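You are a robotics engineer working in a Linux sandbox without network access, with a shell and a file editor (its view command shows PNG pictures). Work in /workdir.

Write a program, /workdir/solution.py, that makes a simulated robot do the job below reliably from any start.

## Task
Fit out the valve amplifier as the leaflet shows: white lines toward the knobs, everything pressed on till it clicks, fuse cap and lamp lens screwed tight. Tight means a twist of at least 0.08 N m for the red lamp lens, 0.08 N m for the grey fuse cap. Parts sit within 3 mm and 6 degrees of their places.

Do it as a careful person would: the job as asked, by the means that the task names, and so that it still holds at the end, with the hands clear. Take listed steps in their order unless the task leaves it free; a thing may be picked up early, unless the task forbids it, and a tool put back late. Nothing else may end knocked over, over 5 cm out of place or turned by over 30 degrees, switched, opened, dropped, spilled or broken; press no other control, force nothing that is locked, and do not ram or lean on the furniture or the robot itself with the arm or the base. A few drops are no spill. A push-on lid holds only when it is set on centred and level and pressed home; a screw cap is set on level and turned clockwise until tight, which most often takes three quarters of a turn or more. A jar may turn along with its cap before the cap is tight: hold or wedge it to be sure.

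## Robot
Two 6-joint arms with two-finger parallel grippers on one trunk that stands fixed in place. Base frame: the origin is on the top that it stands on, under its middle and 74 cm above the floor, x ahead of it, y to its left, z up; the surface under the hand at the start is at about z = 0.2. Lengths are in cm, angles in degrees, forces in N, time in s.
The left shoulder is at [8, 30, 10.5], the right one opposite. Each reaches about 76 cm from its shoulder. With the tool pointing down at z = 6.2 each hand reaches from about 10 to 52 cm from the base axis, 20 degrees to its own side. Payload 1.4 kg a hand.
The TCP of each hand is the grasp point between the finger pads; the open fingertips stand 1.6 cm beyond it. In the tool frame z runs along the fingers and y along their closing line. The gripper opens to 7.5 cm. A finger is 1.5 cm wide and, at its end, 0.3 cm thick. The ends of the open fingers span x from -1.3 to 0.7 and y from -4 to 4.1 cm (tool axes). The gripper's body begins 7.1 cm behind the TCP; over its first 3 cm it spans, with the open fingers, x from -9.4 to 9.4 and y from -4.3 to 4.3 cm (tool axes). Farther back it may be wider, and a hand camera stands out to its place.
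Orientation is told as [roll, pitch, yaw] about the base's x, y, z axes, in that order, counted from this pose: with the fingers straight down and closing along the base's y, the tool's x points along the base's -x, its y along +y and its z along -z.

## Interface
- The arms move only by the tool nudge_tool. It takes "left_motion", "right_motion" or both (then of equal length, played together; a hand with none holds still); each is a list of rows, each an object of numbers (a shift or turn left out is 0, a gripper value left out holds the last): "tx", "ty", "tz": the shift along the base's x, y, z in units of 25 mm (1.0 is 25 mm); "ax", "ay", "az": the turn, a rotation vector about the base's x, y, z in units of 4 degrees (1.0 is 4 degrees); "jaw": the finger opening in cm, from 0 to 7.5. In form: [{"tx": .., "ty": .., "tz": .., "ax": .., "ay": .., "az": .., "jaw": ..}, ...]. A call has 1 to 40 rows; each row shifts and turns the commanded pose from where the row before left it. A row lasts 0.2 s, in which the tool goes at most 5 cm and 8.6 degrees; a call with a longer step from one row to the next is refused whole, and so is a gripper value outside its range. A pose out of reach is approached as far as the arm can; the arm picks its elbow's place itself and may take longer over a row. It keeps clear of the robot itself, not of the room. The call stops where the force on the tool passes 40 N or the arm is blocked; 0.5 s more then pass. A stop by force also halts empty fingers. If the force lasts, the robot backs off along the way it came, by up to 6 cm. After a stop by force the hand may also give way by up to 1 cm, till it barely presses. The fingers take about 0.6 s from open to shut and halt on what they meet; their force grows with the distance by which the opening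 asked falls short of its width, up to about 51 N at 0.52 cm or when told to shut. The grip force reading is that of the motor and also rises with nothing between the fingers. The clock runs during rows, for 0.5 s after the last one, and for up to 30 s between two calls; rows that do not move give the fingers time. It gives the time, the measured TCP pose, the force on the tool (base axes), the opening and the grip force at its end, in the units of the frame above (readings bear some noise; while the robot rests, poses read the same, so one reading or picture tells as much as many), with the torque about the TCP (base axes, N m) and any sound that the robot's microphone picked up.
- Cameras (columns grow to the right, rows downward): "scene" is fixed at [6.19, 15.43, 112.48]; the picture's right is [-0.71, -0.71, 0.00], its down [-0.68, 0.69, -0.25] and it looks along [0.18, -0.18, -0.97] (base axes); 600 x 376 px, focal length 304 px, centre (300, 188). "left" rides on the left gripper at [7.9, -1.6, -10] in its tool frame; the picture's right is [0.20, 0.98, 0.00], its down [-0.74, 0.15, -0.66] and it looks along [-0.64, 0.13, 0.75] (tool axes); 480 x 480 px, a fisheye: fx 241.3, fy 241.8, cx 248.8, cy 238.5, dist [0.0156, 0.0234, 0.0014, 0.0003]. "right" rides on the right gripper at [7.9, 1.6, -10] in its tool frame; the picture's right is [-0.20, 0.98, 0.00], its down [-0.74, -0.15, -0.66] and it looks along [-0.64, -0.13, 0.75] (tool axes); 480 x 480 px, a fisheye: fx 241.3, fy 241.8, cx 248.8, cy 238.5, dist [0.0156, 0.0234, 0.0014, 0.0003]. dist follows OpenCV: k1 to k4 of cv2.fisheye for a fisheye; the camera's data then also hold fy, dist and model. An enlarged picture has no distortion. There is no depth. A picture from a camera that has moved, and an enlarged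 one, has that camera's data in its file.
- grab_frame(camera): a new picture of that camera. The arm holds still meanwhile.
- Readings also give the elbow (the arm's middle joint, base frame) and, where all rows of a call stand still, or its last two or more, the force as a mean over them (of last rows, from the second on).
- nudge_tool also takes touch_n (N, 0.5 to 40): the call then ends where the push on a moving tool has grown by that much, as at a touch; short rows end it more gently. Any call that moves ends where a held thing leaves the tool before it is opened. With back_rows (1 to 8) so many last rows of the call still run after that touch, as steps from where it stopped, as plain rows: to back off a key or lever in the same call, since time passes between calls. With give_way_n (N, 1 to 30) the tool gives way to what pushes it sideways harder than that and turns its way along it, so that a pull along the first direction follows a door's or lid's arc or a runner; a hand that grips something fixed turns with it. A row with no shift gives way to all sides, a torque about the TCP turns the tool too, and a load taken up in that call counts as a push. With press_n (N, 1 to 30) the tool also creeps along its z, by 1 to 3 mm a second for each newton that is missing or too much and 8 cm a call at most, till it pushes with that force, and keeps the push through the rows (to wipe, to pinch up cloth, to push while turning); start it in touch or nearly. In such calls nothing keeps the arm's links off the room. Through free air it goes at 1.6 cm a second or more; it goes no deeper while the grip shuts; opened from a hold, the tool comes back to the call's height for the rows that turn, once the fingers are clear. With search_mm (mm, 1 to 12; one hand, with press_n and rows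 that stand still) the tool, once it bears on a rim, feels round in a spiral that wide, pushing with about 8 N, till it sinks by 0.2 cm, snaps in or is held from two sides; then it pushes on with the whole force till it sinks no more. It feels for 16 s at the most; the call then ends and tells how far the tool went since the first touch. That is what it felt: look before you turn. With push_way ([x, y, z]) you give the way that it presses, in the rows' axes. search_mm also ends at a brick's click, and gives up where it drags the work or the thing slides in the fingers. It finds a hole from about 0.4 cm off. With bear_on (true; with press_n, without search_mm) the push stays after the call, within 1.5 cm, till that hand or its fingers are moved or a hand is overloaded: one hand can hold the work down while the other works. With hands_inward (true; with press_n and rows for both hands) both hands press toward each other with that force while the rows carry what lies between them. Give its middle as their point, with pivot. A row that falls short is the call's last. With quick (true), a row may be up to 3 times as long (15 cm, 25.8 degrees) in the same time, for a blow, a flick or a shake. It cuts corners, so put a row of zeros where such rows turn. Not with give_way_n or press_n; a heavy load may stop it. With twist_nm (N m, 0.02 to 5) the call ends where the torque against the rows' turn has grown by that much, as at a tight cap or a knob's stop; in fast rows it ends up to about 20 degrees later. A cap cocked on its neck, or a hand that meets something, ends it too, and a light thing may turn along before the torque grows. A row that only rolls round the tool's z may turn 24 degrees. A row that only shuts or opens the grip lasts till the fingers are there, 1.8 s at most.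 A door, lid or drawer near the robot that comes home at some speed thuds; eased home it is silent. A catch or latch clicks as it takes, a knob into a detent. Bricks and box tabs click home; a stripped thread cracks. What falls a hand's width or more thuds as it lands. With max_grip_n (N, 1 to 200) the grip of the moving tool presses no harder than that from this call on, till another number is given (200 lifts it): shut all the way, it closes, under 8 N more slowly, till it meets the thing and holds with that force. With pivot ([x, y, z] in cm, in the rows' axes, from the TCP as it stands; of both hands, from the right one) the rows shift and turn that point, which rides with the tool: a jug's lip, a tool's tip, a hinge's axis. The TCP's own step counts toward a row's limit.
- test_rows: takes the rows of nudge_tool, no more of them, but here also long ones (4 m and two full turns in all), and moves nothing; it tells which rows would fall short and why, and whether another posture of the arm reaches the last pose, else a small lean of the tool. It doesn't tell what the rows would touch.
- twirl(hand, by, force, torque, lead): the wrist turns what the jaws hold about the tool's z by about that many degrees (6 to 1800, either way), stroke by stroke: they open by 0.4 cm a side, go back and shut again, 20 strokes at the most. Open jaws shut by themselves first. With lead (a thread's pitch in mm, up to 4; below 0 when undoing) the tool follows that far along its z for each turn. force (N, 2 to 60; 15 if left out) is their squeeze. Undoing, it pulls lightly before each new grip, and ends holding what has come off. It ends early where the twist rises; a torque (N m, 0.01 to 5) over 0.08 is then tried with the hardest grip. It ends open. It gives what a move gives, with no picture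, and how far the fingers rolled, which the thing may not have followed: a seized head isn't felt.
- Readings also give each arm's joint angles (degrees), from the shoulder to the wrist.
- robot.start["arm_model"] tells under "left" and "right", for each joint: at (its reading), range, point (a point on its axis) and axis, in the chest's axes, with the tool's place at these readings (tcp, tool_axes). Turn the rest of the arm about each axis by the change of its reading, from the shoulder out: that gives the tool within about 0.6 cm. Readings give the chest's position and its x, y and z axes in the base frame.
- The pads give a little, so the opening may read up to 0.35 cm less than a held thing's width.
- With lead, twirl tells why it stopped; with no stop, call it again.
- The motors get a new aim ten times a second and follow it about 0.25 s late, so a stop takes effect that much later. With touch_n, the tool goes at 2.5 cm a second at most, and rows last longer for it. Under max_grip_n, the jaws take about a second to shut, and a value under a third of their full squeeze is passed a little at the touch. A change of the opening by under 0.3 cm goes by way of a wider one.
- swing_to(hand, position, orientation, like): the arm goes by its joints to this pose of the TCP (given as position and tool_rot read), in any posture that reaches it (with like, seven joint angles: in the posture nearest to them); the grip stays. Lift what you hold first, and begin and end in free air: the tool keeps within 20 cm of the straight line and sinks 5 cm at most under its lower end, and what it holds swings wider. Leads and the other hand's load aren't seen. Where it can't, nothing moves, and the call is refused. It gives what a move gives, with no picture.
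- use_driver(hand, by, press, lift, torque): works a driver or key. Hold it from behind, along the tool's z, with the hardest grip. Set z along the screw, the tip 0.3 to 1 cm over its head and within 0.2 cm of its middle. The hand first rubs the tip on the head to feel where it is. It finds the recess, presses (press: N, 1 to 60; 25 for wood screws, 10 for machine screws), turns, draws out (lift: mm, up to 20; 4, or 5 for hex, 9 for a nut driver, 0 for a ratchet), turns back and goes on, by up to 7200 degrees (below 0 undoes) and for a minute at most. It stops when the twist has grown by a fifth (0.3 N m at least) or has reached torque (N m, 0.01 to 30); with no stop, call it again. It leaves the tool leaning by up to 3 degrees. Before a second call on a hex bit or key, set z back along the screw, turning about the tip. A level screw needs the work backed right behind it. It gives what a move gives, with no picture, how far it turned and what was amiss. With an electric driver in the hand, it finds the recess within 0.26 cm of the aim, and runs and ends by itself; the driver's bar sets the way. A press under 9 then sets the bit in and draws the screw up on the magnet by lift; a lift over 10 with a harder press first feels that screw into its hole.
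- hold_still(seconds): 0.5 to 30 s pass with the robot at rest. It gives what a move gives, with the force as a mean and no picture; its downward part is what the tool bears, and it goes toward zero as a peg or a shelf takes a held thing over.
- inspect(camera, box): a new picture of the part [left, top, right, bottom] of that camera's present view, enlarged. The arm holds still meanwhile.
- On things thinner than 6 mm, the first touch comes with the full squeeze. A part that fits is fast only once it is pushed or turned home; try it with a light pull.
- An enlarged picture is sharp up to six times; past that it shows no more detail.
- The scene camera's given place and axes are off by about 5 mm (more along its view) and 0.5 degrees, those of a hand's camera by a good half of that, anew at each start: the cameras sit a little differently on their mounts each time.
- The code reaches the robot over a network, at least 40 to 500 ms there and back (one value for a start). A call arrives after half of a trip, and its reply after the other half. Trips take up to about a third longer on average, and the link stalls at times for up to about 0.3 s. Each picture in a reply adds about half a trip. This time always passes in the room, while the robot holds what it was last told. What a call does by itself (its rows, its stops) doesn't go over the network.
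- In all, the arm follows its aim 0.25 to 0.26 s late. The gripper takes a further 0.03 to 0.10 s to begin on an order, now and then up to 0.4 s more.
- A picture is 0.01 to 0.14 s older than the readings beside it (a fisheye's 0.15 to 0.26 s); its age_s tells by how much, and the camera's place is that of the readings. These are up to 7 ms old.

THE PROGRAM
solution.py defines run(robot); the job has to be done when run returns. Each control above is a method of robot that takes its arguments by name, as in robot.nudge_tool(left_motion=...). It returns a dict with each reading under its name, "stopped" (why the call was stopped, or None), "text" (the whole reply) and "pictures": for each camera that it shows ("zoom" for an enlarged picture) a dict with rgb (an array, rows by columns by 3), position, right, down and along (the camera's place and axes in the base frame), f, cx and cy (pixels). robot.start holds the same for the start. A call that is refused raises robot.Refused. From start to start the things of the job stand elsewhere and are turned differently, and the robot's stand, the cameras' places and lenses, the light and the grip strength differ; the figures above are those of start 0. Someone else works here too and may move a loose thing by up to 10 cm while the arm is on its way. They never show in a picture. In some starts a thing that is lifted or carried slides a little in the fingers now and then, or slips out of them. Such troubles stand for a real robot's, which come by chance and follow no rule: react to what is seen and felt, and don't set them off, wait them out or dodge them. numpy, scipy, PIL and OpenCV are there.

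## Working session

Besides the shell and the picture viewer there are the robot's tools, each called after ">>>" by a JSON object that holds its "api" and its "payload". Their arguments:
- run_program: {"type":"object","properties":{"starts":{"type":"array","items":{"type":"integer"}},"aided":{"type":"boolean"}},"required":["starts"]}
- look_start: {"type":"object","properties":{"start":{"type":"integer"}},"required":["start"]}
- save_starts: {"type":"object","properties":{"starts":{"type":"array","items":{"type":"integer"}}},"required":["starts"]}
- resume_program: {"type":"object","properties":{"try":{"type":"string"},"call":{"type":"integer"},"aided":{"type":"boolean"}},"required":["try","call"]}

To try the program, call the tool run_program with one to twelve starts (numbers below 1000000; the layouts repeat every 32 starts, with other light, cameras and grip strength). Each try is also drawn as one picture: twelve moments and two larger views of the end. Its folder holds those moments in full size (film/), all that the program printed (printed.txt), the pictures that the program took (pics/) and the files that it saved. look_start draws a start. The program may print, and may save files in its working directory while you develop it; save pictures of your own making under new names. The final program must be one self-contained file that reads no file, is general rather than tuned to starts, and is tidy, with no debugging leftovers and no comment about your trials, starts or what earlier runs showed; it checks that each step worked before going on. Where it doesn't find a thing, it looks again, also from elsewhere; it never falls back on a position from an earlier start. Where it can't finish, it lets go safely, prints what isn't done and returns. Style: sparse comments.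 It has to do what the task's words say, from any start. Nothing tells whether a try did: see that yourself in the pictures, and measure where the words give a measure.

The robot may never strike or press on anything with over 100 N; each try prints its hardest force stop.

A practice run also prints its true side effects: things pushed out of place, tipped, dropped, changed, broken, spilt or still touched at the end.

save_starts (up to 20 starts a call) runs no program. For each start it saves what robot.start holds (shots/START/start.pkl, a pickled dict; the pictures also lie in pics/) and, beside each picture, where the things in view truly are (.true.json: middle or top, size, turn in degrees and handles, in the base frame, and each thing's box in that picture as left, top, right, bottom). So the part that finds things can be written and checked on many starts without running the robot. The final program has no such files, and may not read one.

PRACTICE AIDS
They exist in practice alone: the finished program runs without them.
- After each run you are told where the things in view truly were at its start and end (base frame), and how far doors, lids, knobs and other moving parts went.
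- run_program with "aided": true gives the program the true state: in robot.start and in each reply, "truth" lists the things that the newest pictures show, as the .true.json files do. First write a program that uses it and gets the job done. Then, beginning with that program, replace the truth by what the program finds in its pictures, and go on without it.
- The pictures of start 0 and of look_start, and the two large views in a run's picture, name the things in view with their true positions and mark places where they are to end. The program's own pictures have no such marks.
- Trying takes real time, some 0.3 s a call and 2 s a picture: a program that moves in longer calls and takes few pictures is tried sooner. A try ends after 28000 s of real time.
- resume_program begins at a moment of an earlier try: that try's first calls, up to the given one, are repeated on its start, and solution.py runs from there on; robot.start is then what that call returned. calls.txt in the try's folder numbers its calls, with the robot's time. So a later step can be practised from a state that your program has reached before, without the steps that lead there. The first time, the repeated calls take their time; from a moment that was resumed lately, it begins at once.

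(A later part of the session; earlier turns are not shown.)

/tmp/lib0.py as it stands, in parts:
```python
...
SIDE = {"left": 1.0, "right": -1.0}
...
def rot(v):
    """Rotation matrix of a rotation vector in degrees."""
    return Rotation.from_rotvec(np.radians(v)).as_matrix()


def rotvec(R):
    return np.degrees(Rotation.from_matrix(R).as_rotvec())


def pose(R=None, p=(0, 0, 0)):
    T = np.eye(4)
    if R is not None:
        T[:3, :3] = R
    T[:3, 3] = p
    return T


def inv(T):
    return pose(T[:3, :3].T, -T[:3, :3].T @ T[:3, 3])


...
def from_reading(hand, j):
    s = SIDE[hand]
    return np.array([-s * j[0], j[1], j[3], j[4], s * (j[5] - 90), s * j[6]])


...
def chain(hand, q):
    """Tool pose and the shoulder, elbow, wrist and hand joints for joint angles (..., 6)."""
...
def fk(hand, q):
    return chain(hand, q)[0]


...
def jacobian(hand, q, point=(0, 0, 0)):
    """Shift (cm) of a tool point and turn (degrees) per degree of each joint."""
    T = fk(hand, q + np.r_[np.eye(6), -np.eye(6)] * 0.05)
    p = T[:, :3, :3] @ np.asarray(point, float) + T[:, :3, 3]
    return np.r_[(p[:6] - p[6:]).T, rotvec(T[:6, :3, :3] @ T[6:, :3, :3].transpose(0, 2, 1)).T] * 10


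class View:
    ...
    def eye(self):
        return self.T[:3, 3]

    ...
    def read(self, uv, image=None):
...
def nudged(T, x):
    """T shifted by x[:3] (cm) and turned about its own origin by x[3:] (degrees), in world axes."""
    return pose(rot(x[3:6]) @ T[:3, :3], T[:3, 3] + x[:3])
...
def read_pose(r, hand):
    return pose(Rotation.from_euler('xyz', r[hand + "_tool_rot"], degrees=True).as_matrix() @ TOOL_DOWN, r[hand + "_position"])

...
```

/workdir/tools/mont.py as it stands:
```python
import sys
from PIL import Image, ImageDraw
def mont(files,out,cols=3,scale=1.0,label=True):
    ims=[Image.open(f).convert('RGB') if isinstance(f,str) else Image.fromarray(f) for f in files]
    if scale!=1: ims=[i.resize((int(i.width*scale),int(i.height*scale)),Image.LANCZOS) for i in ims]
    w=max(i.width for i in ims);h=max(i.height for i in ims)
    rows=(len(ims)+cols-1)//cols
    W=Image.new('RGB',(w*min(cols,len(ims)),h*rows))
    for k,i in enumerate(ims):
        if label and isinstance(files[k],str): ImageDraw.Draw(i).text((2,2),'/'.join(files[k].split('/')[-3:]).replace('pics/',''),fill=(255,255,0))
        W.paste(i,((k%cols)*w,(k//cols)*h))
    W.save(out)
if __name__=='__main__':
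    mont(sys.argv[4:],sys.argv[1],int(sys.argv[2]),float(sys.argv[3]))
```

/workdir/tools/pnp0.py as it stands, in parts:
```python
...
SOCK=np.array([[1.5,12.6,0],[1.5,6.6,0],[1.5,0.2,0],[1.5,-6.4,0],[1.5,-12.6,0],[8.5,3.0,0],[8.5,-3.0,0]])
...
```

View /workdir/start0/pics/000_scene.png

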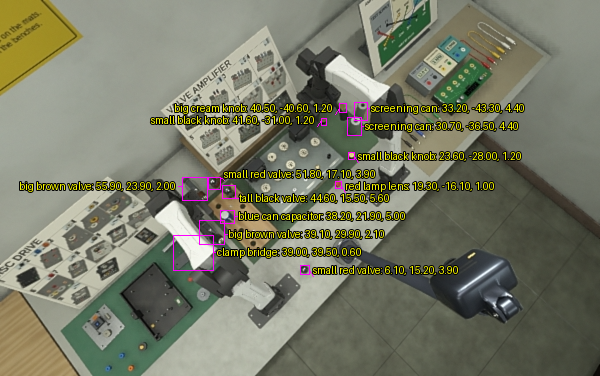

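View /workdir/runs/004_start8/big.png

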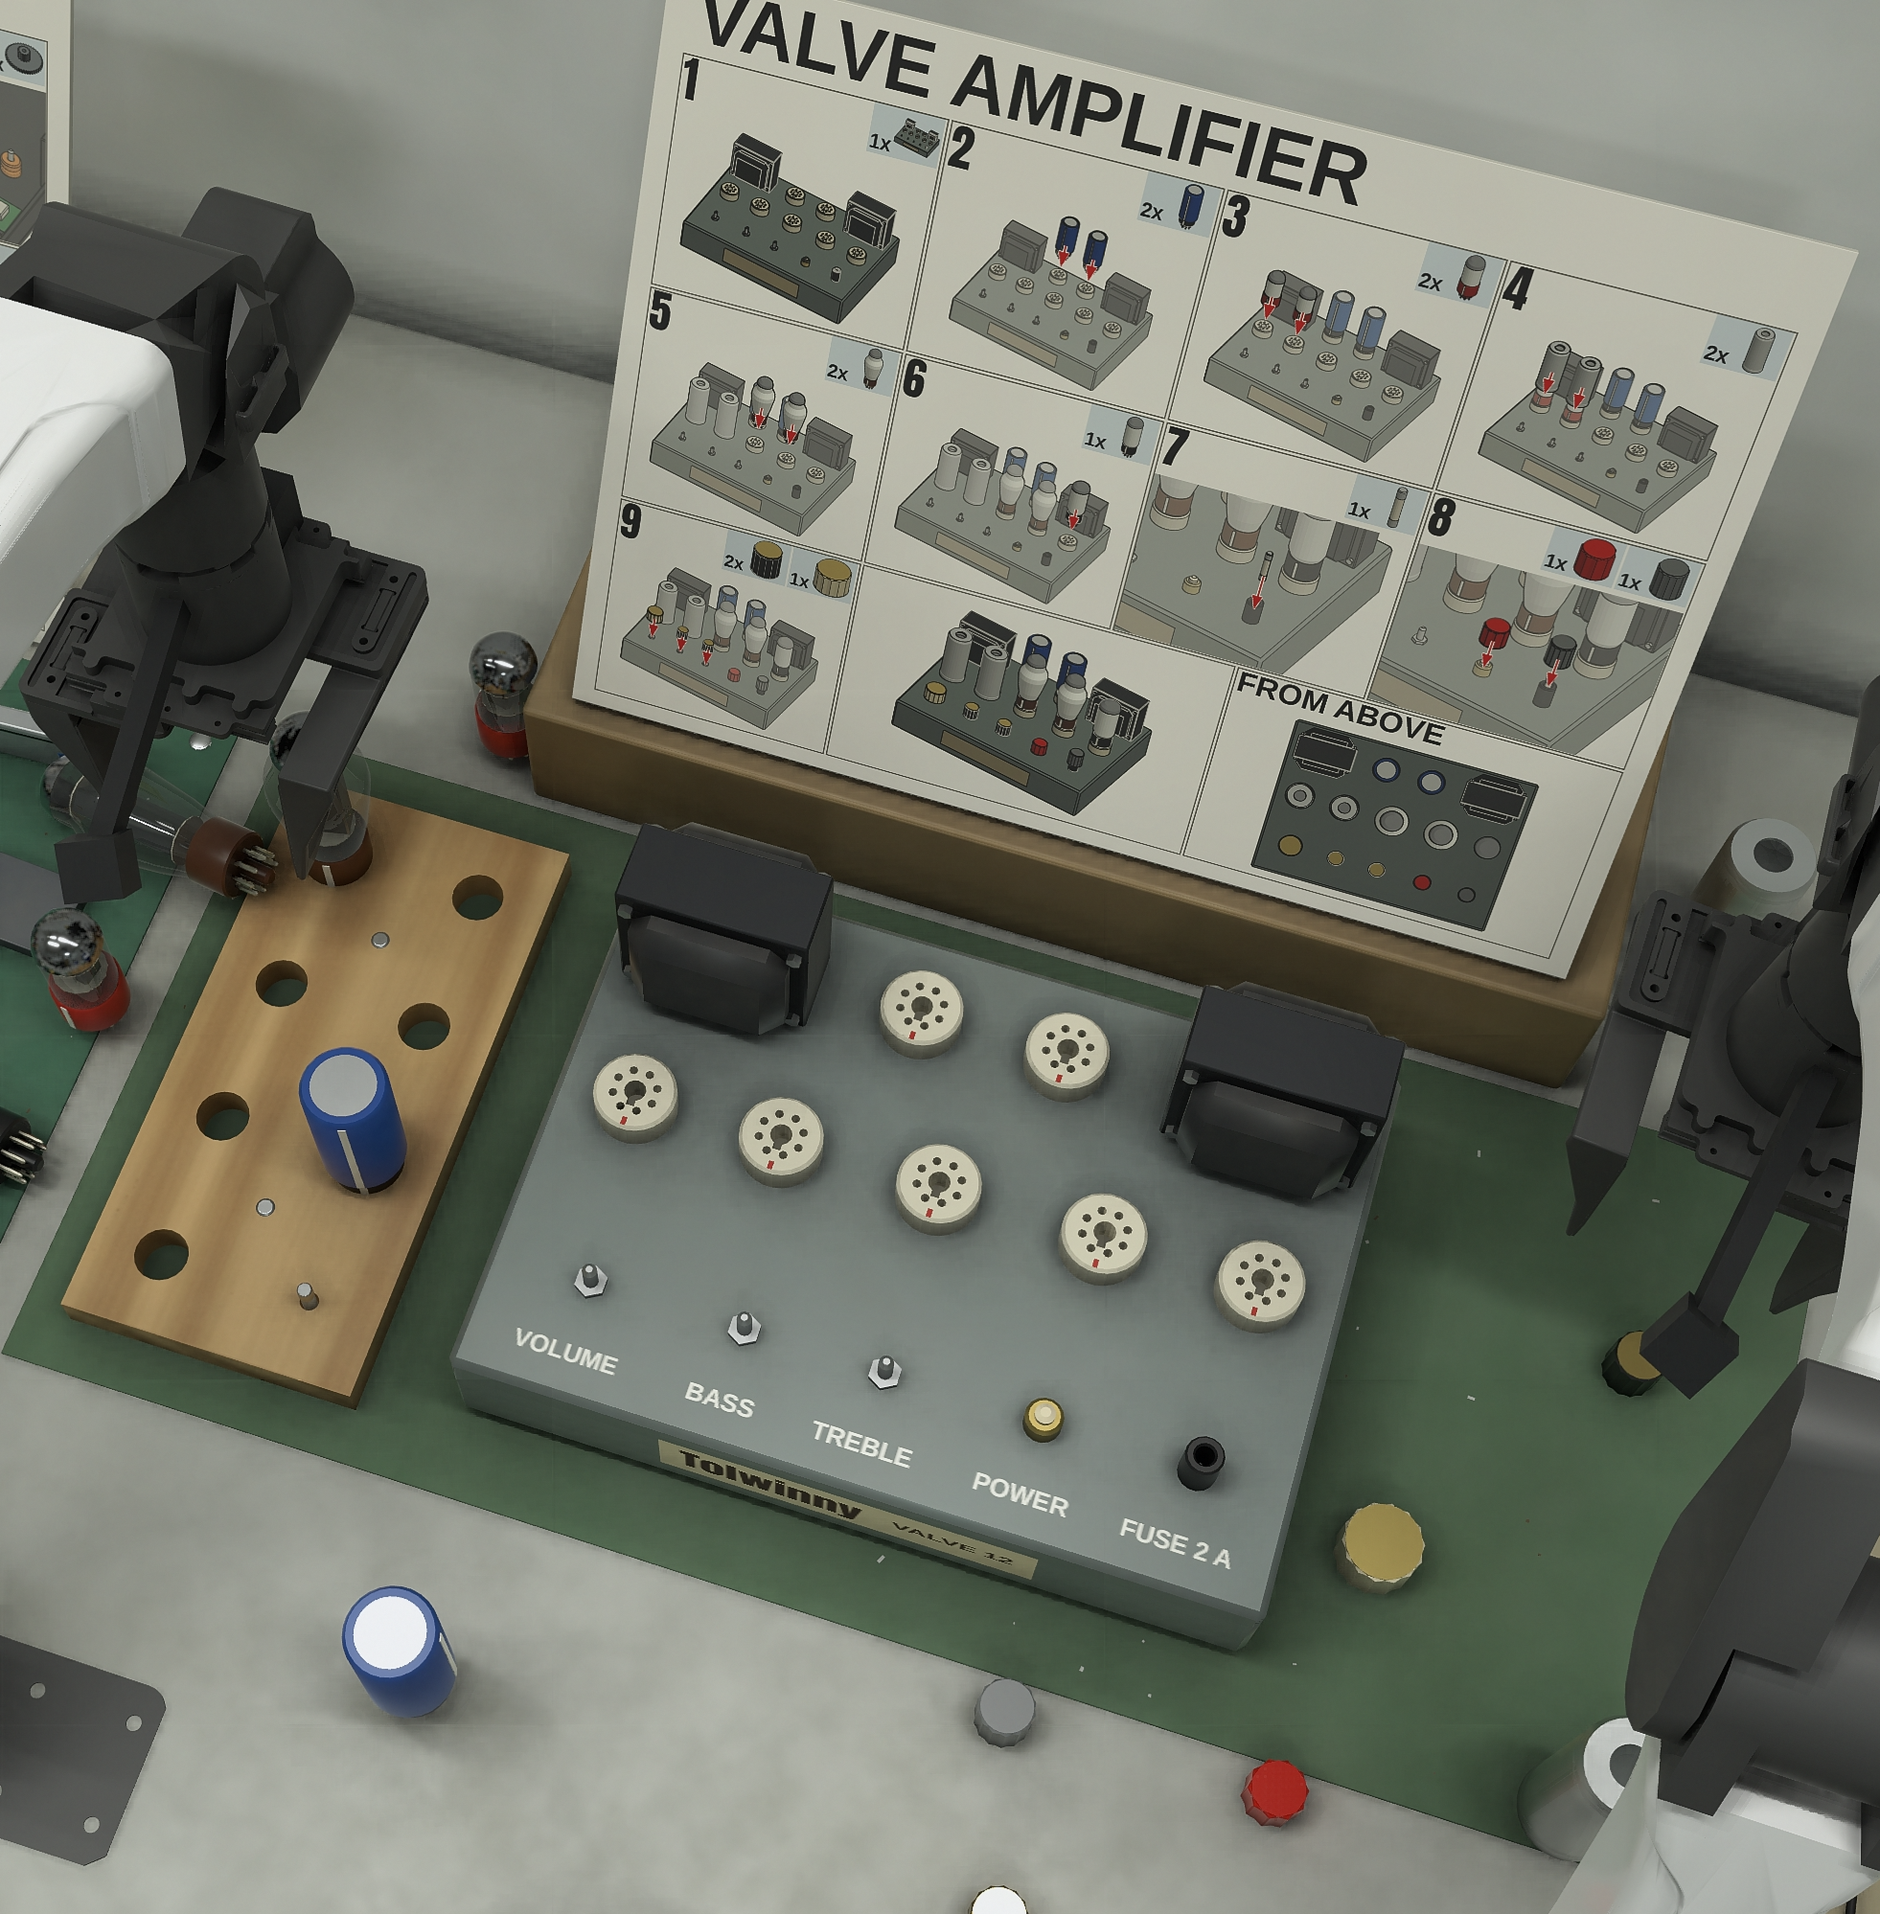

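```bash
cd /workdir && cat > tools/lay.py <<'EOF'
import json,glob,sys
import numpy as np
def load(s):
    d={}
    for f in glob.glob(f'shots/{s}/pics/*.true.json'):
        j=json.load(open(f))
        L=j if isinstance(j,list) else j.get('things',j)
        for t in L:
            d[(t['name'],tuple(t['centre']))]=t
    return list(d.values())
if __name__=='__main__':
    print(open('shots/0/pics/000_left.true.json').read()[:900])
    short={'blue can capacitor':'C','small red valve':'r','big brown valve':'B','tall black valve':'T','screening can':'can','big cream knob':'K','small black knob':'k','red lamp lens':'lens','grey fuse cap':'cap'}
    for s in range(32):
        if s==23: continue
        L=load(s)
        fu=[t for t in L if 'cartridge' in t['name']]
        yc=fu[0]['centre'][1]-23 if fu else None
        print(s,yc,' '.join(f"{short[t['name']]}({t['centre'][0]:.0f},{t['centre'][1]:.0f}{',L%.0f'%t.get('yaw',0) if t.get('tilt',0)>30 else ''})" for t in sorted(L,key=lambda t:t['name']) if t['name'] in short))
EOF
python3 tools/lay.py
```

```text
{"time_s": 0.0, "things": [{"name": "blue can capacitor", "centre": [38.2, 21.9, 5.0], "size": [3.5, 3.5, 8.9], "yaw": -84.0, "tilt": 0, "foot_top_z": [0.6, 9.5], "box": [101, 99, 188, 182]}, {"name": "blue can capacitor", "centre": [51.7, 32.7, 4.5], "size": [3.5, 3.5, 8.9], "yaw": 86.0, "tilt": 0, "foot_top_z": [0.0, 8.9], "box": [241, 240, 278, 315]}, {"name": "small red valve", "centre": [6.1, 15.2, 3.9], "size": [3.0, 3.0, 7.8], "yaw": -58.0, "tilt": 0, "foot_top_z": [0.0, 7.8]}, {"name": "small red valve", "centre": [51.8, 17.1, 3.9], "size": [3.0, 3.0, 7.8], "yaw": 12.0, "tilt": 0, "foot_top_z": [0.0, 7.8], "box": [99, 217, 140, 261]}, {"name": "screening can", "centre": [30.7, -36.5, 4.4], "size": [3.8, 3.8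, 8.5], "yaw": -101.0, "tilt": 0, "foot_top_z": [0.2, 8.7]}, {"name": "screening can", "centre": [33.2, -43.3, 4.4], "size": [3.8, 3.8, 8.5], "yaw": 143.0, "tilt": 0, "foot_top
0 None B(39,30,L94) B(56,24,L92) K(40,-41) C(38,22) C(52,33) cap(47,-32) lens(19,-16) can(31,-36) can(33,-43) k(24,-28) k(42,-31) r(6,15) r(52,17) T(45,16)
1 None B(52,19,L-179) B(38,10) K(35,-52) C(46,22,L-3) C(58,14,L126) cap(50,-41) lens(24,-44) can(34,-34) can(53,-52) k(28,-38) k(45,-41) r(38,22,L15) r(16,-8) T(24,25,L82)
2 -2.5 B(34,33,L87) B(50,33,L-73) K(42,-35) C(22,37,L-2) C(4,16) cap(19,-12) lens(34,-23) can(13,-18) can(40,-23) k(51,-35) k(49,-15) r(60,27) r(11,-4) T(45,20)
3 None B(59,21,L83) B(13,7,L-4) K(44,-56) C(38,17) C(39,25) cap(44,-39) lens(15,-28) can(13,-38) can(50,-40) k(10,-13) k(35,-41) r(33,25) r(15,16) T(53,12,L97)
4 -12.5 B(33,23,L-87) B(38,10) K(30,-34) C(12,11) C(13,21) cap(16,-11) lens(47,-52) can(41,-53) can(20,-42) k(42,-34) k(49,-28) r(18,15) r(17,-0) T(55,21,L-70)
5 2.5 B(50,37,L-122) B(44,46,L158) K(41,-25) C(33,43,L176) C(18,-2) cap(23,-23) lens(35,-32) can(57,-25) can(9,-10) k(11,-16) k(32,-20) r(16,10) r(10,14) T(27,40,L-48)
6 None B(45,7) B(54,9,L-45) K(36,-52) C(17,-14) C(6,-12) cap(49,-50) lens(13,-54) can(30,-63) can(57,-60) k(13,-24) k(14,-35) r(31,12) r(13,0) T(44,13,L89)
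7 -2.5 B(42,35,L-91) B(38,20) K(41,-39) C(18,34) C(32,16) cap(24,-26) lens(59,-29) can(34,-33) can(45,-32) k(26,-39) k(45,-24) r(52,32) r(32,32) T(10,14,L-108)
8 -2.5 B(45,27) B(43,34,L165) K(29,-22) C(13,11) C(32,20) cap(18,-10) lens(19,-21) can(22,-32) can(60,-30) k(40,-31) k(11,-12) r(53,22) r(35,34) T(28,38,L-7)
9 None B(38,12,L102) B(60,11,L-2) K(34,-51) C(12,1) C(32,0) cap(41,-53) lens(27,-53) can(17,-33) can(40,-64) k(44,-48) k(38,-44) r(26,7) r(11,-6) T(15,-22,L-160)
10 2.5 B(55,34,L-58) B(37,40,L110) K(43,-24) C(17,34) C(16,4) cap(29,-16) lens(8,-0) can(26,-29) can(56,-31) k(35,-25) k(20,-21) r(25,38,L-98) r(32,32) T(17,25,L107)
11 None B(44,28,L89) B(15,28,L-12) K(34,-27) C(21,20) C(17,-7) cap(40,-33) lens(34,-42) can(15,-28) can(42,-41) k(33,-35) r(36,29) r(55,23) T(10,13,L128)
12 -2.5 B(9,14,L-127) B(38,20) K(40,-32) C(18,11) C(25,32) cap(40,-23) lens(12,0) can(41,-45) can(27,-26) k(20,-25) k(35,-26) r(42,35,L-179) r(32,36) T(54,26,L77)
13 None B(50,15,L-71) B(54,4,L-105) K(18,-37) C(12,8) C(32,0) cap(38,-51) lens(27,-49) can(35,-63) can(40,-42) k(50,-60) k(18,-51) r(43,14,L165) r(38,15,L-159) T(45,0)
14 None B(46,23,L101) B(18,8,L-132) K(26,-48) C(29,26,L-8) C(18,-9) cap(19,-31) lens(43,-41) can(19,-25) can(30,-55) k(14,-41) k(35,-36) r(15,-0) r(38,28,L-171) T(17,22,L149)
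15 None B(16,-3,L33) B(42,14,L-62) K(43,-60) C(32,16,L-9) C(11,1) cap(37,-56) lens(13,-40) can(25,-51) can(43,-45) k(48,-46) k(25,-44) r(35,12,L36) r(58,5) T(45,0)
16 -2.5 B(53,27,L-31) B(37,35,L77) K(65,-34) C(17,18,L-84) C(32,20) cap(32,-24) lens(17,-14) can(17,-24) can(34,-37) k(48,-29) k(37,-28) r(16,-1) r(53,34) T(28,35,L-39)
17 -7.5 B(45,22) B(13,9,L48) K(30,-37) C(47,31,L35) C(17,20) cap(50,-42) lens(19,-35) can(22,-43) can(51,-34) k(32,-29) k(15,-13) r(32,30) r(14,-5) T(45,16)
18 -2.5 B(55,26,L119) B(40,35,L98) K(50,-36) C(12,13) C(31,35,L-164) cap(32,-42) lens(50,-2) can(29,-26) can(47,-29) k(37,-22) k(40,-27) r(18,0) r(11,20) T(53,32,L-11)
19 None B(53,5,L151) B(19,-7,L-6) K(41,-56) C(38,15,L-7) C(15,2) cap(23,-46) lens(19,-20) can(15,-47) can(56,-51) k(30,-52) k(50,-57) r(44,13) r(25,7) T(16,16,L-172)
20 -2.5 B(55,27,L141) B(38,20) K(37,-23) C(22,32) C(11,12,L-158) cap(14,-2) can(43,-24) can(29,-24) k(44,-42) k(53,-30) r(19,6) r(17,13) T(32,16)
21 -7.5 B(45,22) B(53,19,L120) K(44,-35) C(18,26) C(62,28) cap(20,-16) lens(26,-32) can(15,-24) can(34,-31) k(22,-38) k(26,-27) r(15,12,L-93) r(7,9,L-11) T(15,4,L14)
22 None B(51,6,L142) B(38,-10) K(18,-43) C(32,3) C(16,-11,L-89) cap(12,-50) lens(40,-62) can(26,-55) can(47,-61) k(18,-49) k(20,-69) r(8,-10) r(25,-3) T(18,-22,L44)
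24 2.5 B(56,36,L-132) B(38,26) K(4,-11) C(32,40) C(6,13) cap(14,7) lens(32,-23) can(8,-4) k(17,-9) k(39,-18) r(16,14) r(63,38) T(45,26)
25 -2.5 B(11,3,L7) B(38,20) K(44,-43) C(15,28) C(56,25) cap(45,-29) lens(19,-27) can(18,-11) can(18,-20) k(41,-36) k(26,-22) r(31,35) r(18,3) T(54,34,L69)
26 None B(54,22,L-34) B(51,26,L-38) K(38,-33) C(45,11) C(15,-17) cap(23,-33) lens(42,-44) can(43,-53) can(28,-42) k(32,-36) k(47,-41) r(11,-4) r(10,12,L17) T(35,24,L34)
27 None B(13,-6,L65) B(38,0) K(19,-57) C(15,13) C(19,4) cap(33,-51) lens(23,-43) can(17,-36) can(42,-47) k(21,-49) k(57,-51) r(17,-21) r(30,16,L164) T(54,10,L-69)
28 -7.5 B(43,28,L87) B(38,16) K(33,-35) C(56,24,L-89) C(14,25) cap(19,-5) lens(40,-38) can(14,-12) can(21,-37) k(23,-31) k(48,-41) r(10,16) r(56,32,L-49) T(11,12,L-16)
29 -2.5 B(38,32,L99) B(38,20) K(38,-36) C(29,32) C(53,23) cap(50,-30) lens(13,2) can(31,-27) can(13,-16) k(38,-29) k(55,-34) r(19,-3) r(7,3) T(58,38,L40)
30 None B(59,24,L163) B(12,-9,L55) K(57,-43) C(36,26) C(8,11) cap(34,-48) lens(27,-35) can(17,-30) can(49,-43) k(16,-18) k(14,-24) r(19,23) r(21,7) T(45,10)
31 None B(35,25,L80) B(38,10) K(43,-44) C(19,11) C(18,-4) cap(14,-25) lens(46,-51) can(45,-36) can(35,-42) k(29,-40) k(29,-33) r(7,21) r(55,19,L91) T(4,12,L-70)
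```

```bash
cd /workdir && cat src/kin.py src/cam.py exp/base.py > /tmp/lib0.py && cat exp/e3.py && time python3 tools/pnp0.py && ls /tmp/*.py && python3 - <<'EOF'
import sys,pickle; sys.path+=['/tmp','tools']
from lib0 import *
D=pickle.load(open('/tmp/D.pkl','rb'))
print(len(D)); print(D[0][4]); print(D[0][5].keys() if D[0][5] else None)
EOF
```

```text
def run(robot):
    rng=np.random.default_rng(int(abs(robot.start['left_position'][2])*1000))
    L=[]
    yc=[t for t in robot.start['truth'] if 'cartridge' in t['name']][0]['centre'][1]-23
    p0=robot.start['pictures']['scene']
    for h in SIDE: swing(robot,h,tool([30,42*SIDE[h],26],20*SIDE[h],35))
    S=[szoom(robot,p0,[36,yc+d,5],11) for d in (-9,9)]
    for h in SIDE:
        s=SIDE[h]; n=0
        swing(robot,h,tool([33,20*s,26],-20*s,35))
        while n<24:
            T=tool([rng.uniform(25,43),yc+rng.uniform(-16,16),rng.uniform(19,28)],rng.uniform(-100,100),rng.uniform(0,50),rng.uniform(-110,110))
            q,m=ik(h,T)
            C=apply(T,[7.9,-1.6*s,-10]);d=unit(apply(inv(T),[38,yc,5.5])-[7.9,-1.6*s,-10])
            if m<8 or d@unit([-0.25,0,0.97])<0.9 or C[0]>45 or apply(T,[-9,0,-6])[0]>50: continue
            try: r=swing(robot,h,T)
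            except robot.Refused as e: log(e); continue
            n+=1
            r2=robot.hold_still(seconds=0.5)
            g=robot.grab_frame(camera=h)['pictures'][h]
            L.append((h,T,r,r2,g))
            if n%3==0:
                for k in range(2):
                    row=dict(zip(('tx','ty','tz','ax','ay','az'),map(float,rng.uniform(-1,1,6)*[.4,.4,.4,1,1,1])))
                    r=robot.nudge_tool(**{h+'_motion':[row]})
                    r2=robot.hold_still(seconds=0.5)
                    L.append((h,row,r,r2,robot.grab_frame(camera=h)['pictures'][h]))
        swing(robot,h,tool([33,20*s,26],-20*s,35))
        swing(robot,h,tool([30,42*SIDE[h],26],20*SIDE[h],35))
    pickle.dump((yc,robot.start,S,L),open('log.pkl','wb'))
runs/008_start10/log.pkl 74 80 0.03013753905983043
runs/008_start12/log.pkl 80 80 0.03103683140223435
runs/008_start17/log.pkl 53 80 0.030898758826204575
runs/008_start20/log.pkl 80 80 0.0317943398225203
runs/008_start21/log.pkl 80 80 0.031857264347617445
runs/008_start28/log.pkl 79 80 0.0319404411275416
/tmp/a.py
/tmp/lib0.py
446
{'stopped': None, 'text': 'clock: 6.3\nleft_position: [26.54, -2.29, 22.17]\nleft_tool_rot: [1.4, -44.9, -21.6]\nleft_ft_force: [-1.7, 4.4, -1.8]\nleft_moment: [0.09, 0.1, -0.04]\nleft_finger_gap: 7.5\nleft_grip_force: 0.0\nleft_joint angles: [67.2, 3.1, 0.0, 86.0, 56.9, 121.5, 36.4]\nleft_elbow: [7.26, 26.7, 36.8]\nright_position: [29.48, -41.88, 26.41]\nright_tool_rot: [-0.4, -35.0, -20.7]\nright_ft_force: [-0.2, 0.4, 2.2]\nright_moment: [0.02, 0.1, -0.1]\nright_finger_gap: 7.5\nright_grip_force: 0.1\nright_joint angles: [-28.3, -16.6, 0.0, 89.8, 72.0, 86.0, -6.3]\nright_elbow: [1.04, -27.49, 35.73]\nchest position: [0.0, -0.01, 10.51]\nchest axes: [[1.0, 0.0, 0.0], [0.0, 1.0, 0.0], [0.0, 0.0, 1.0]]', 'clock':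 6.3, 'left_position': [26.54, -2.29, 22.17], 'left_tool_rot': [1.4, -44.9, -21.6], 'left_ft_force': [-1.7, 4.4, -1.8], 'left_moment': [0.09, 0.1, -0.04], 'left_finger_gap': 7.5, 'left_grip_force': 0.0, 'left_joint angles': [67.2, 3.1, 0.0, 86.0, 56.9, 121.5, 36.4], 'left_elbow': [7.26, 26.7, 36.8], 'right_position': [29.48, -41.88, 26.41], 'right_tool_rot': [-0.4, -35.0, -20.7], 'right_ft_force': [-0.2, 0.4, 2.2], 'right_moment': [0.02, 0.1, -0.1], 'right_finger_gap': 7.5, 'right_grip_force': 0.1, 'right_joint angles': [-28.3, -16.6, 0.0, 89.8, 72.0, 86.0, -6.3], 'right_elbow': [1.04, -27.49, 35.73], 'chest position': [0.0, -0.01, 10.51], 'chest axes': [[1.0, 0.0, 0.0], [0.0, 1.0, 0.0], [0.0, 0.0, 1.0]], 'pictures': {}}
dict_keys(['stopped', 'text', 'clock', 'left_position', 'left_tool_rot', 'left_ft_force', 'left_mean force', 'left_moment', 'left_finger_gap', 'left_grip_force', 'left_joint angles', 'left_elbow', 'right_position', 'right_tool_rot', 'right_ft_force', 'right_mean force', 'right_moment', 'right_finger_gap', 'right_grip_force', 'right_joint angles', 'right_elbow', 'chest position', 'chest axes', 'truth', 'pictures'])
real	1m16.775s
user	1m12.886s
sys	0m2.924s
```

```bash
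cd /workdir && cat > tools/fitarm.py <<'EOF'
import sys,pickle; sys.path+=['/tmp','tools']
from lib0 import *
from pnp0 import SOCK
from scipy.optimize import least_squares
D=pickle.load(open('/tmp/D.pkl','rb'))
def bestq(h,r):
    q=from_reading(h,r[h+'_joint angles']);T=read_pose(r,h);F=fk(h,q);J=jacobian(h,q)
    e=np.r_[T[:3,3]-F[:3,3],rotvec(T[:3,:3]@F[:3,:3].T)];w=np.r_[[1/0.02]*3,[1/0.04]*3]
    return q+np.linalg.lstsq(np.r_[J*w[:,None],np.eye(6)/0.04],np.r_[e*w,np.zeros(6)],rcond=None)[0]
MOUNT={'left':pose(rot([-34.33,-27.98,74.73]),[7.87,-1.63,-10]),'right':pose(rot([-29.49,-36.27,96.83]),[7.87,1.63,-10])}
def torq(h,q):
    def U(q):
        T,P=chain(h,q)
        g=(T[...,:3,:3]@[-4.0,0,-9]+T[...,:3,3])[...,2]
        return 9.81*(1.5*(P[...,0,2]+P[...,1,2])/2+1.0*(P[...,1,2]+P[...,2,2])/2+0.45*P[...,2,2]+0.4*P[...,3,2]+0.7*g)/100
    return np.stack([(U(q+np.eye(6)[i]*.1)-U(q-np.eye(6)[i]*.1))/np.radians(.2) for i in range(6)],-1)
out={}
for f in sorted({d[0] for d in D}):
  for h in SIDE:
    E=[d for d in D if d[0]==f and d[2]==h and d[-1][1].sum()>=5]
    if len(E)<20: continue
    q=np.array([bestq(h,d[5]) for d in E]);tq=torq(h,q);C=np.array([d[6].T for d in E]);yc=E[0][1]
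    M=np.array([38.,yc,7.8])
    for mode in ('const','comp','comp+lin','comp+sign'):
        def model(x):
            dq=x[:6]+0*q
            if 'comp' in mode: dq=dq+x[12:18]*tq
            if 'lin' in mode: dq=dq+x[18:24]*(q-q.mean(0))/57.3
            if 'sign' in mode: dq=dq+x[18:24]*np.tanh(tq/0.05)
            return fk(h,q+dq)@nudged(MOUNT[h],x[6:12])
        def res(x):
            A=model(x)@np.linalg.inv(C)
            return np.c_[A[:,:3,:3]@M+A[:,:3,3]-M,rotvec(A[:,:3,:3])]
        r=least_squares(lambda x:np.r_[(res(x)/[.05,.05,.05,.15,.15,.15]).ravel(),x/np.r_[[4]*6,[.3]*6,[3]*12]],np.zeros(24),loss='soft_l1')
        print(f[9:17],h[0],mode.ljust(9),np.round(np.median(abs(res(r.x)),0)*1.48,3).tolist(),r.x[:6],r.x[6:12],r.x[12:18],r.x[18:24])
        if mode=='comp': out[f,h]=(q,tq,res(r.x),r.x)
pickle.dump(out,open('/tmp/fit.pkl','wb'))
EOF
python3 tools/fitarm.py
```

```text
start10/ l const     [0.144, 0.097, 0.229, 0.178, 0.18, 0.164] [ 0.31  1.57 -2.35  2.83  1.81 -3.73] [-0.41  0.14  1.17 -0.16 -0.27 -0.  ] [0. 0. 0. 0. 0. 0.] [0. 0. 0. 0. 0. 0.]
start10/ l comp      [0.093, 0.147, 0.137, 0.363, 0.151, 0.174] [ 0.34  2.21 -6.38  2.86  1.78 -3.76] [-0.4   0.15  1.19 -0.17 -0.24 -0.01] [-0.    0.1  -0.7  -0.09 -0.03 -0.23] [0. 0. 0. 0. 0. 0.]
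start10/ l comp+lin  [0.089, 0.104, 0.092, 0.322, 0.255, 0.34] [  0.4    4.86 -11.01   2.02   1.36  -3.83] [-0.39  0.14  0.9  -0.15 -0.34 -0.01] [ 0.    0.51 -1.59 -0.63  4.32 27.19] [-1.35  3.48  0.09  1.64 -2.45 -0.39]
start10/ l comp+sign [0.09, 0.138, 0.132, 0.383, 0.148, 0.202] [ 0.35  1.44 -4.27  1.82  1.77 -3.76] [-0.4   0.16  1.17 -0.17 -0.25 -0.01] [-0.    0.1  -0.68 -0.12 -0.83 -0.01] [ 0.   -0.79  1.96 -0.98  0.18  0.  ]
start10/ r const     [0.125, 0.11, 0.09, 0.155, 0.125, 0.231] [ 0.05  0.66 -0.48 -0.9  -0.31  4.48] [ 0.08 -0.03 -0.19  0.04 -0.   -0.01] [0. 0. 0. 0. 0. 0.] [0. 0. 0. 0. 0. 0.]
start10/ r comp      [0.12, 0.112, 0.064, 0.125, 0.128, 0.229] [ 0.05  0.59 -2.48 -0.66 -0.33  4.48] [ 0.08 -0.01 -0.09  0.02 -0.01 -0.01] [ 0.   -0.01 -0.33  0.02 -0.1  -0.89] [0. 0. 0. 0. 0. 0.]
start10/ r comp+lin  [0.088, 0.107, 0.062, 0.148, 0.115, 0.202] [ 0.06  2.03 -5.   -1.15 -0.37  4.44] [ 0.09 -0.   -0.22  0.03  0.02 -0.01] [ 0.    0.23 -0.8  -0.33 -1.62  9.79] [-0.49  1.97 -0.01  0.78  0.55 -0.19]
start10/ r comp+sign [0.114, 0.112, 0.071, 0.182, 0.156, 0.215] [ 0.06  0.4  -1.52 -0.48 -0.36  4.47] [ 0.1  -0.01 -0.11  0.02  0.02 -0.01] [-0.   -0.01 -0.31  0.04 -0.88  0.05] [ 0.   -0.23  0.83  0.22  0.18 -0.09]
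start12/ l const     [0.144, 0.131, 0.16, 0.175, 0.22, 0.227] [-0.17  1.09 -0.96  0.19  1.98 -1.77] [ 0.23 -0.14 -0.3   0.07  0.07  0.03] [0. 0. 0. 0. 0. 0.] [0. 0. 0. 0. 0. 0.]
start12/ l comp      [0.134, 0.128, 0.088, 0.263, 0.157, 0.229] [-0.11  1.44 -3.21  0.64  1.93 -1.81] [ 0.27 -0.15 -0.05  0.13  0.07  0.03] [-0.    0.04 -0.28 -0.39 -0.9  -3.94] [0. 0. 0. 0. 0. 0.]
start12/ l comp+lin  [0.109, 0.108, 0.06, 0.147, 0.188, 0.206] [-0.15  3.93 -6.58 -0.05  1.75 -1.77] [ 0.25 -0.16 -0.3   0.11  0.12  0.03] [ 0.    0.45 -0.96 -0.7  -7.45 14.25] [-0.79  3.45  0.08  1.12  2.62 -0.21]
start12/ l comp+sign [0.131, 0.132, 0.091, 0.231, 0.164, 0.243] [-0.15  0.98 -2.15  0.42  1.96 -1.77] [ 0.28 -0.15 -0.07  0.11  0.04  0.03] [-0.    0.05 -0.29 -0.31  0.48  0.03] [ 0.   -0.54  1.14 -0.24 -0.22 -0.35]
start12/ r const     [0.106, 0.269, 0.195, 0.287, 0.248, 0.341] [-0.79  1.31 -1.5   1.82 -1.03  0.14] [ 0.07 -0.45  0.26 -0.22  0.19  0.06] [0. 0. 0. 0. 0. 0.] [0. 0. 0. 0. 0. 0.]
start12/ r comp      [0.08, 0.166, 0.088, 0.445, 0.297, 0.354] [-0.65  1.83 -5.7   2.2  -1.15  0.02] [ 0.06 -0.47  0.39 -0.25  0.18  0.06] [-0.    0.07 -0.68 -0.12  0.09  0.35] [0. 0. 0. 0. 0. 0.]
start12/ r comp+lin  [0.088, 0.105, 0.063, 0.301, 0.238, 0.351] [ -0.59   8.64 -13.87   1.83  -1.26  -0.08] [ 0.11 -0.45  0.21 -0.25  0.1   0.06] [ 0.    1.2  -2.17 -0.59  0.55  4.74] [-0.65  9.34  0.3   1.9  -0.31 -0.11]
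start12/ r comp+sign [0.088, 0.18, 0.08, 0.422, 0.318, 0.354] [-0.65  1.18 -3.95  1.38 -1.14  0.02] [ 0.06 -0.46  0.38 -0.25  0.19  0.06] [ 0.    0.07 -0.7  -0.09 -0.16  0.03] [ 0.   -0.65  1.86 -0.84  0.06  0.05]
start17/ r const     [0.067, 0.099, 0.067, 0.23, 0.152, 0.146] [ 0.45  0.32 -0.66 -0.39 -2.05 -1.5 ] [-0.28  0.29  0.31 -0.01 -0.07 -0.04] [0. 0. 0. 0. 0. 0.] [0. 0. 0. 0. 0. 0.]
start17/ r comp      [0.059, 0.097, 0.055, 0.235, 0.123, 0.121] [ 0.44  0.41 -2.02 -0.38 -2.04 -1.5 ] [-0.27  0.29  0.3  -0.01 -0.06 -0.04] [-0.    0.01 -0.24 -0.03  0.13 -2.87] [0. 0. 0. 0. 0. 0.]
start17/ r comp+lin  [0.061, 0.109, 0.052, 0.22, 0.114, 0.113] [ 0.41  0.39 -1.25 -0.54 -2.09 -1.49] [-0.28  0.3   0.21  0.02 -0.12 -0.04] [ 0.   -0.01 -0.12  0.01  1.82  3.85] [-0.37 -0.21 -0.03 -0.16 -0.86 -0.12]
start17/ r comp+sign [0.061, 0.104, 0.054, 0.256, 0.122, 0.128] [ 0.45  0.27 -1.26 -0.22 -2.05 -1.51] [-0.26  0.29  0.3  -0.   -0.07 -0.04] [-0.    0.01 -0.22 -0.05  0.45  0.05] [ 0.   -0.15  0.69  0.16 -0.07 -0.25]
start20/ l const     [0.059, 0.072, 0.09, 0.229, 0.165, 0.214] [-0.05  0.07  0.36 -1.74  0.06  0.3 ] [-0.03 -0.22 -0.58  0.28 -0.28  0.04] [0. 0. 0. 0. 0. 0.] [0. 0. 0. 0. 0. 0.]
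start20/ l comp      [0.043, 0.059, 0.087, 0.18, 0.167, 0.182] [-0.1  -0.51 -0.15 -1.65  0.14  0.36] [-0.04 -0.21 -0.42  0.29 -0.24  0.04] [-0.   -0.07 -0.07 -0.22 -0.6   0.96] [0. 0. 0. 0. 0. 0.]
start20/ l comp+lin  [0.043, 0.065, 0.092, 0.167, 0.133, 0.173] [-0.1  -3.67  3.35 -1.81  0.14  0.36] [-0.04 -0.22 -0.49  0.28 -0.23  0.04] [ 0.   -0.64  0.54 -0.18 -1.26  7.42] [-0.04 -4.83 -0.01 -0.31  0.34 -0.1 ]
start20/ l comp+sign [0.046, 0.061, 0.084, 0.181, 0.166, 0.193] [-0.1  -0.32 -0.08 -1.07  0.14  0.36] [-0.04 -0.21 -0.43  0.3  -0.23  0.04] [-0.   -0.07 -0.07 -0.22 -0.73  0.01] [-0.    0.18  0.05  0.59  0.03  0.09]
start20/ r const     [0.064, 0.061, 0.063, 0.141, 0.129, 0.172] [-0.02 -0.17  0.59 -1.88  0.53 -0.28] [-0.19 -0.1  -0.24 -0.01  0.04  0.02] [0. 0. 0. 0. 0. 0.] [0. 0. 0. 0. 0. 0.]
start20/ r comp      [0.047, 0.066, 0.048, 0.187, 0.109, 0.165] [-0.03 -0.48  0.63 -1.78  0.55 -0.27] [-0.2  -0.1  -0.14  0.02  0.05  0.02] [-0.   -0.04  0.03 -0.14 -0.47 -3.08] [0. 0. 0. 0. 0. 0.]
start20/ r comp+lin  [0.049, 0.058, 0.054, 0.178, 0.089, 0.201] [-0.04 -0.04 -0.12 -1.82  0.49 -0.26] [-0.19 -0.1  -0.15  0.03  0.1   0.02] [-0.    0.05 -0.11 -0.15 -2.29  0.64] [ 0.21  0.66 -0.06  0.09  0.89 -0.09]
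start20/ r comp+sign [0.05, 0.055, 0.049, 0.198, 0.133, 0.167] [-0.02 -0.92  0.51 -1.17  0.54 -0.29] [-0.19 -0.11 -0.15  0.    0.05  0.02] [-0.   -0.03  0.06 -0.19 -0.87 -0.  ] [ 0.   -0.51 -0.29  0.65  0.08 -0.34]
start21/ l const     [0.159, 0.106, 0.103, 0.339, 0.257, 0.402] [ 1.44  1.03 -0.56  0.44 -1.9   0.91] [ 0.65  0.05 -0.47 -0.01  0.13 -0.02] [0. 0. 0. 0. 0. 0.] [0. 0. 0. 0. 0. 0.]
start21/ l comp      [0.157, 0.101, 0.062, 0.186, 0.302, 0.383] [ 1.37  0.59 -2.34  0.72 -1.81  0.94] [ 0.63  0.07 -0.19  0.02  0.17 -0.03] [ 0.   -0.03 -0.27 -0.33 -0.61 -1.6 ] [0. 0. 0. 0. 0. 0.]
start21/ l comp+lin  [0.133, 0.1, 0.071, 0.175, 0.263, 0.367] [ 1.37  2.05 -4.13  1.07 -2.1   0.94] [ 0.64  0.07 -0.09  0.    0.13 -0.03] [-0.    0.19 -0.57 -0.12  3.25 -2.24] [ 0.26  1.93  0.06 -0.05 -1.62 -0.01]
start21/ l comp+sign [0.159, 0.102, 0.065, 0.178, 0.311, 0.377] [ 1.37  0.38 -1.52  0.46 -1.82  0.93] [ 0.63  0.07 -0.19  0.02  0.17 -0.03] [ 0.   -0.03 -0.27 -0.33 -0.69  0.03] [ 0.   -0.21  0.83 -0.26  0.02 -0.19]
start21/ r const     [0.067, 0.085, 0.057, 0.123, 0.171, 0.136] [ 0.23  0.39 -0.37 -0.75 -1.32 -1.3 ] [ 0.05  0.23  0.09  0.12 -0.16 -0.03] [0. 0. 0. 0. 0. 0.] [0. 0. 0. 0. 0. 0.]
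start21/ r comp      [0.061, 0.07, 0.044, 0.116, 0.134, 0.141] [ 0.23  0.39 -1.63 -0.66 -1.34 -1.31] [ 0.06  0.23  0.19  0.1  -0.16 -0.03] [ 0.    0.01 -0.2  -0.22 -0.18 -2.28] [0. 0. 0. 0. 0. 0.]
start21/ r comp+lin  [0.043, 0.065, 0.035, 0.092, 0.13, 0.139] [ 0.23  0.66 -1.51 -0.82 -1.29 -1.32] [ 0.06  0.24  0.1   0.1  -0.14 -0.03] [ 0.    0.06 -0.19 -0.19 -2.44  5.09] [-0.35  0.4   0.04  0.    0.89 -0.12]
start21/ r comp+sign [0.059, 0.07, 0.045, 0.122, 0.135, 0.131] [ 0.23  0.25 -1.07 -0.42 -1.34 -1.31] [ 0.06  0.23  0.19  0.1  -0.16 -0.03] [ 0.    0.01 -0.2  -0.22 -0.23  0.06] [ 0.   -0.14  0.59  0.23  0.01 -0.19]
start28/ l const     [0.138, 0.136, 0.161, 0.23, 0.209, 0.218] [-0.19  0.99 -0.78 -0.14  1.43 -5.25] [ 0.08 -0.22  0.   -0.14  0.13  0.05] [0. 0. 0. 0. 0. 0.] [0. 0. 0. 0. 0. 0.]
start28/ l comp      [0.134, 0.089, 0.106, 0.24, 0.172, 0.22] [-0.12  1.44 -2.68  0.04  1.37 -5.3 ] [ 0.15 -0.25  0.04 -0.14  0.12  0.06] [ 0.    0.04 -0.27 -0.16  0.1  -1.34] [0. 0. 0. 0. 0. 0.]
start28/ l comp+lin  [0.123, 0.091, 0.113, 0.222, 0.154, 0.213] [-0.16  0.47 -1.85 -0.85  1.45 -5.36] [ 0.12 -0.25 -0.29 -0.1   0.11  0.06] [-0.   -0.14 -0.21 -0.39  0.3  25.21] [-0.7  -1.55 -0.03  0.56 -0.28 -0.41]
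start28/ l comp+sign [0.122, 0.102, 0.113, 0.24, 0.224, 0.217] [-0.15  0.95 -1.69  0.05  1.42 -5.27] [ 0.15 -0.24  0.04 -0.12  0.11  0.05] [ 0.    0.04 -0.25 -0.13  1.35  0.03] [-0.   -0.53  0.92 -0.03 -0.18 -0.16]
start28/ r const     [0.086, 0.201, 0.087, 0.255, 0.226, 0.216] [-0.97  0.99 -0.98  0.22  0.9  -1.73] [-0.07  0.03  0.05 -0.26  0.    0.  ] [0. 0. 0. 0. 0. 0.] [0. 0. 0. 0. 0. 0.]
start28/ r comp      [0.096, 0.144, 0.123, 0.274, 0.146, 0.207] [-1.02  0.99 -3.13  0.15  0.97 -1.67] [-0.07  0.05 -0.   -0.25  0.02 -0.  ] [ 0.   -0.01 -0.42  0.07  0.62 -0.37] [0. 0. 0. 0. 0. 0.]
start28/ r comp+lin  [0.08, 0.125, 0.095, 0.227, 0.17, 0.251] [-0.96  0.04 -0.15  0.32  0.92 -1.76] [-0.07  0.04 -0.07 -0.27 -0.03 -0.  ] [-0.   -0.22  0.13  0.58  1.42  5.69] [-0.36 -1.66  0.17 -0.65 -0.53 -0.09]
start28/ r comp+sign [0.087, 0.127, 0.121, 0.298, 0.131, 0.218] [-1.03  0.64 -2.1   0.11  0.95 -1.67] [-0.07  0.05  0.   -0.23  0.   -0.  ] [-0.   -0.01 -0.43  0.1  -0.05  0.01] [-0.   -0.36  1.11 -0.06  0.13 -0.04]
```

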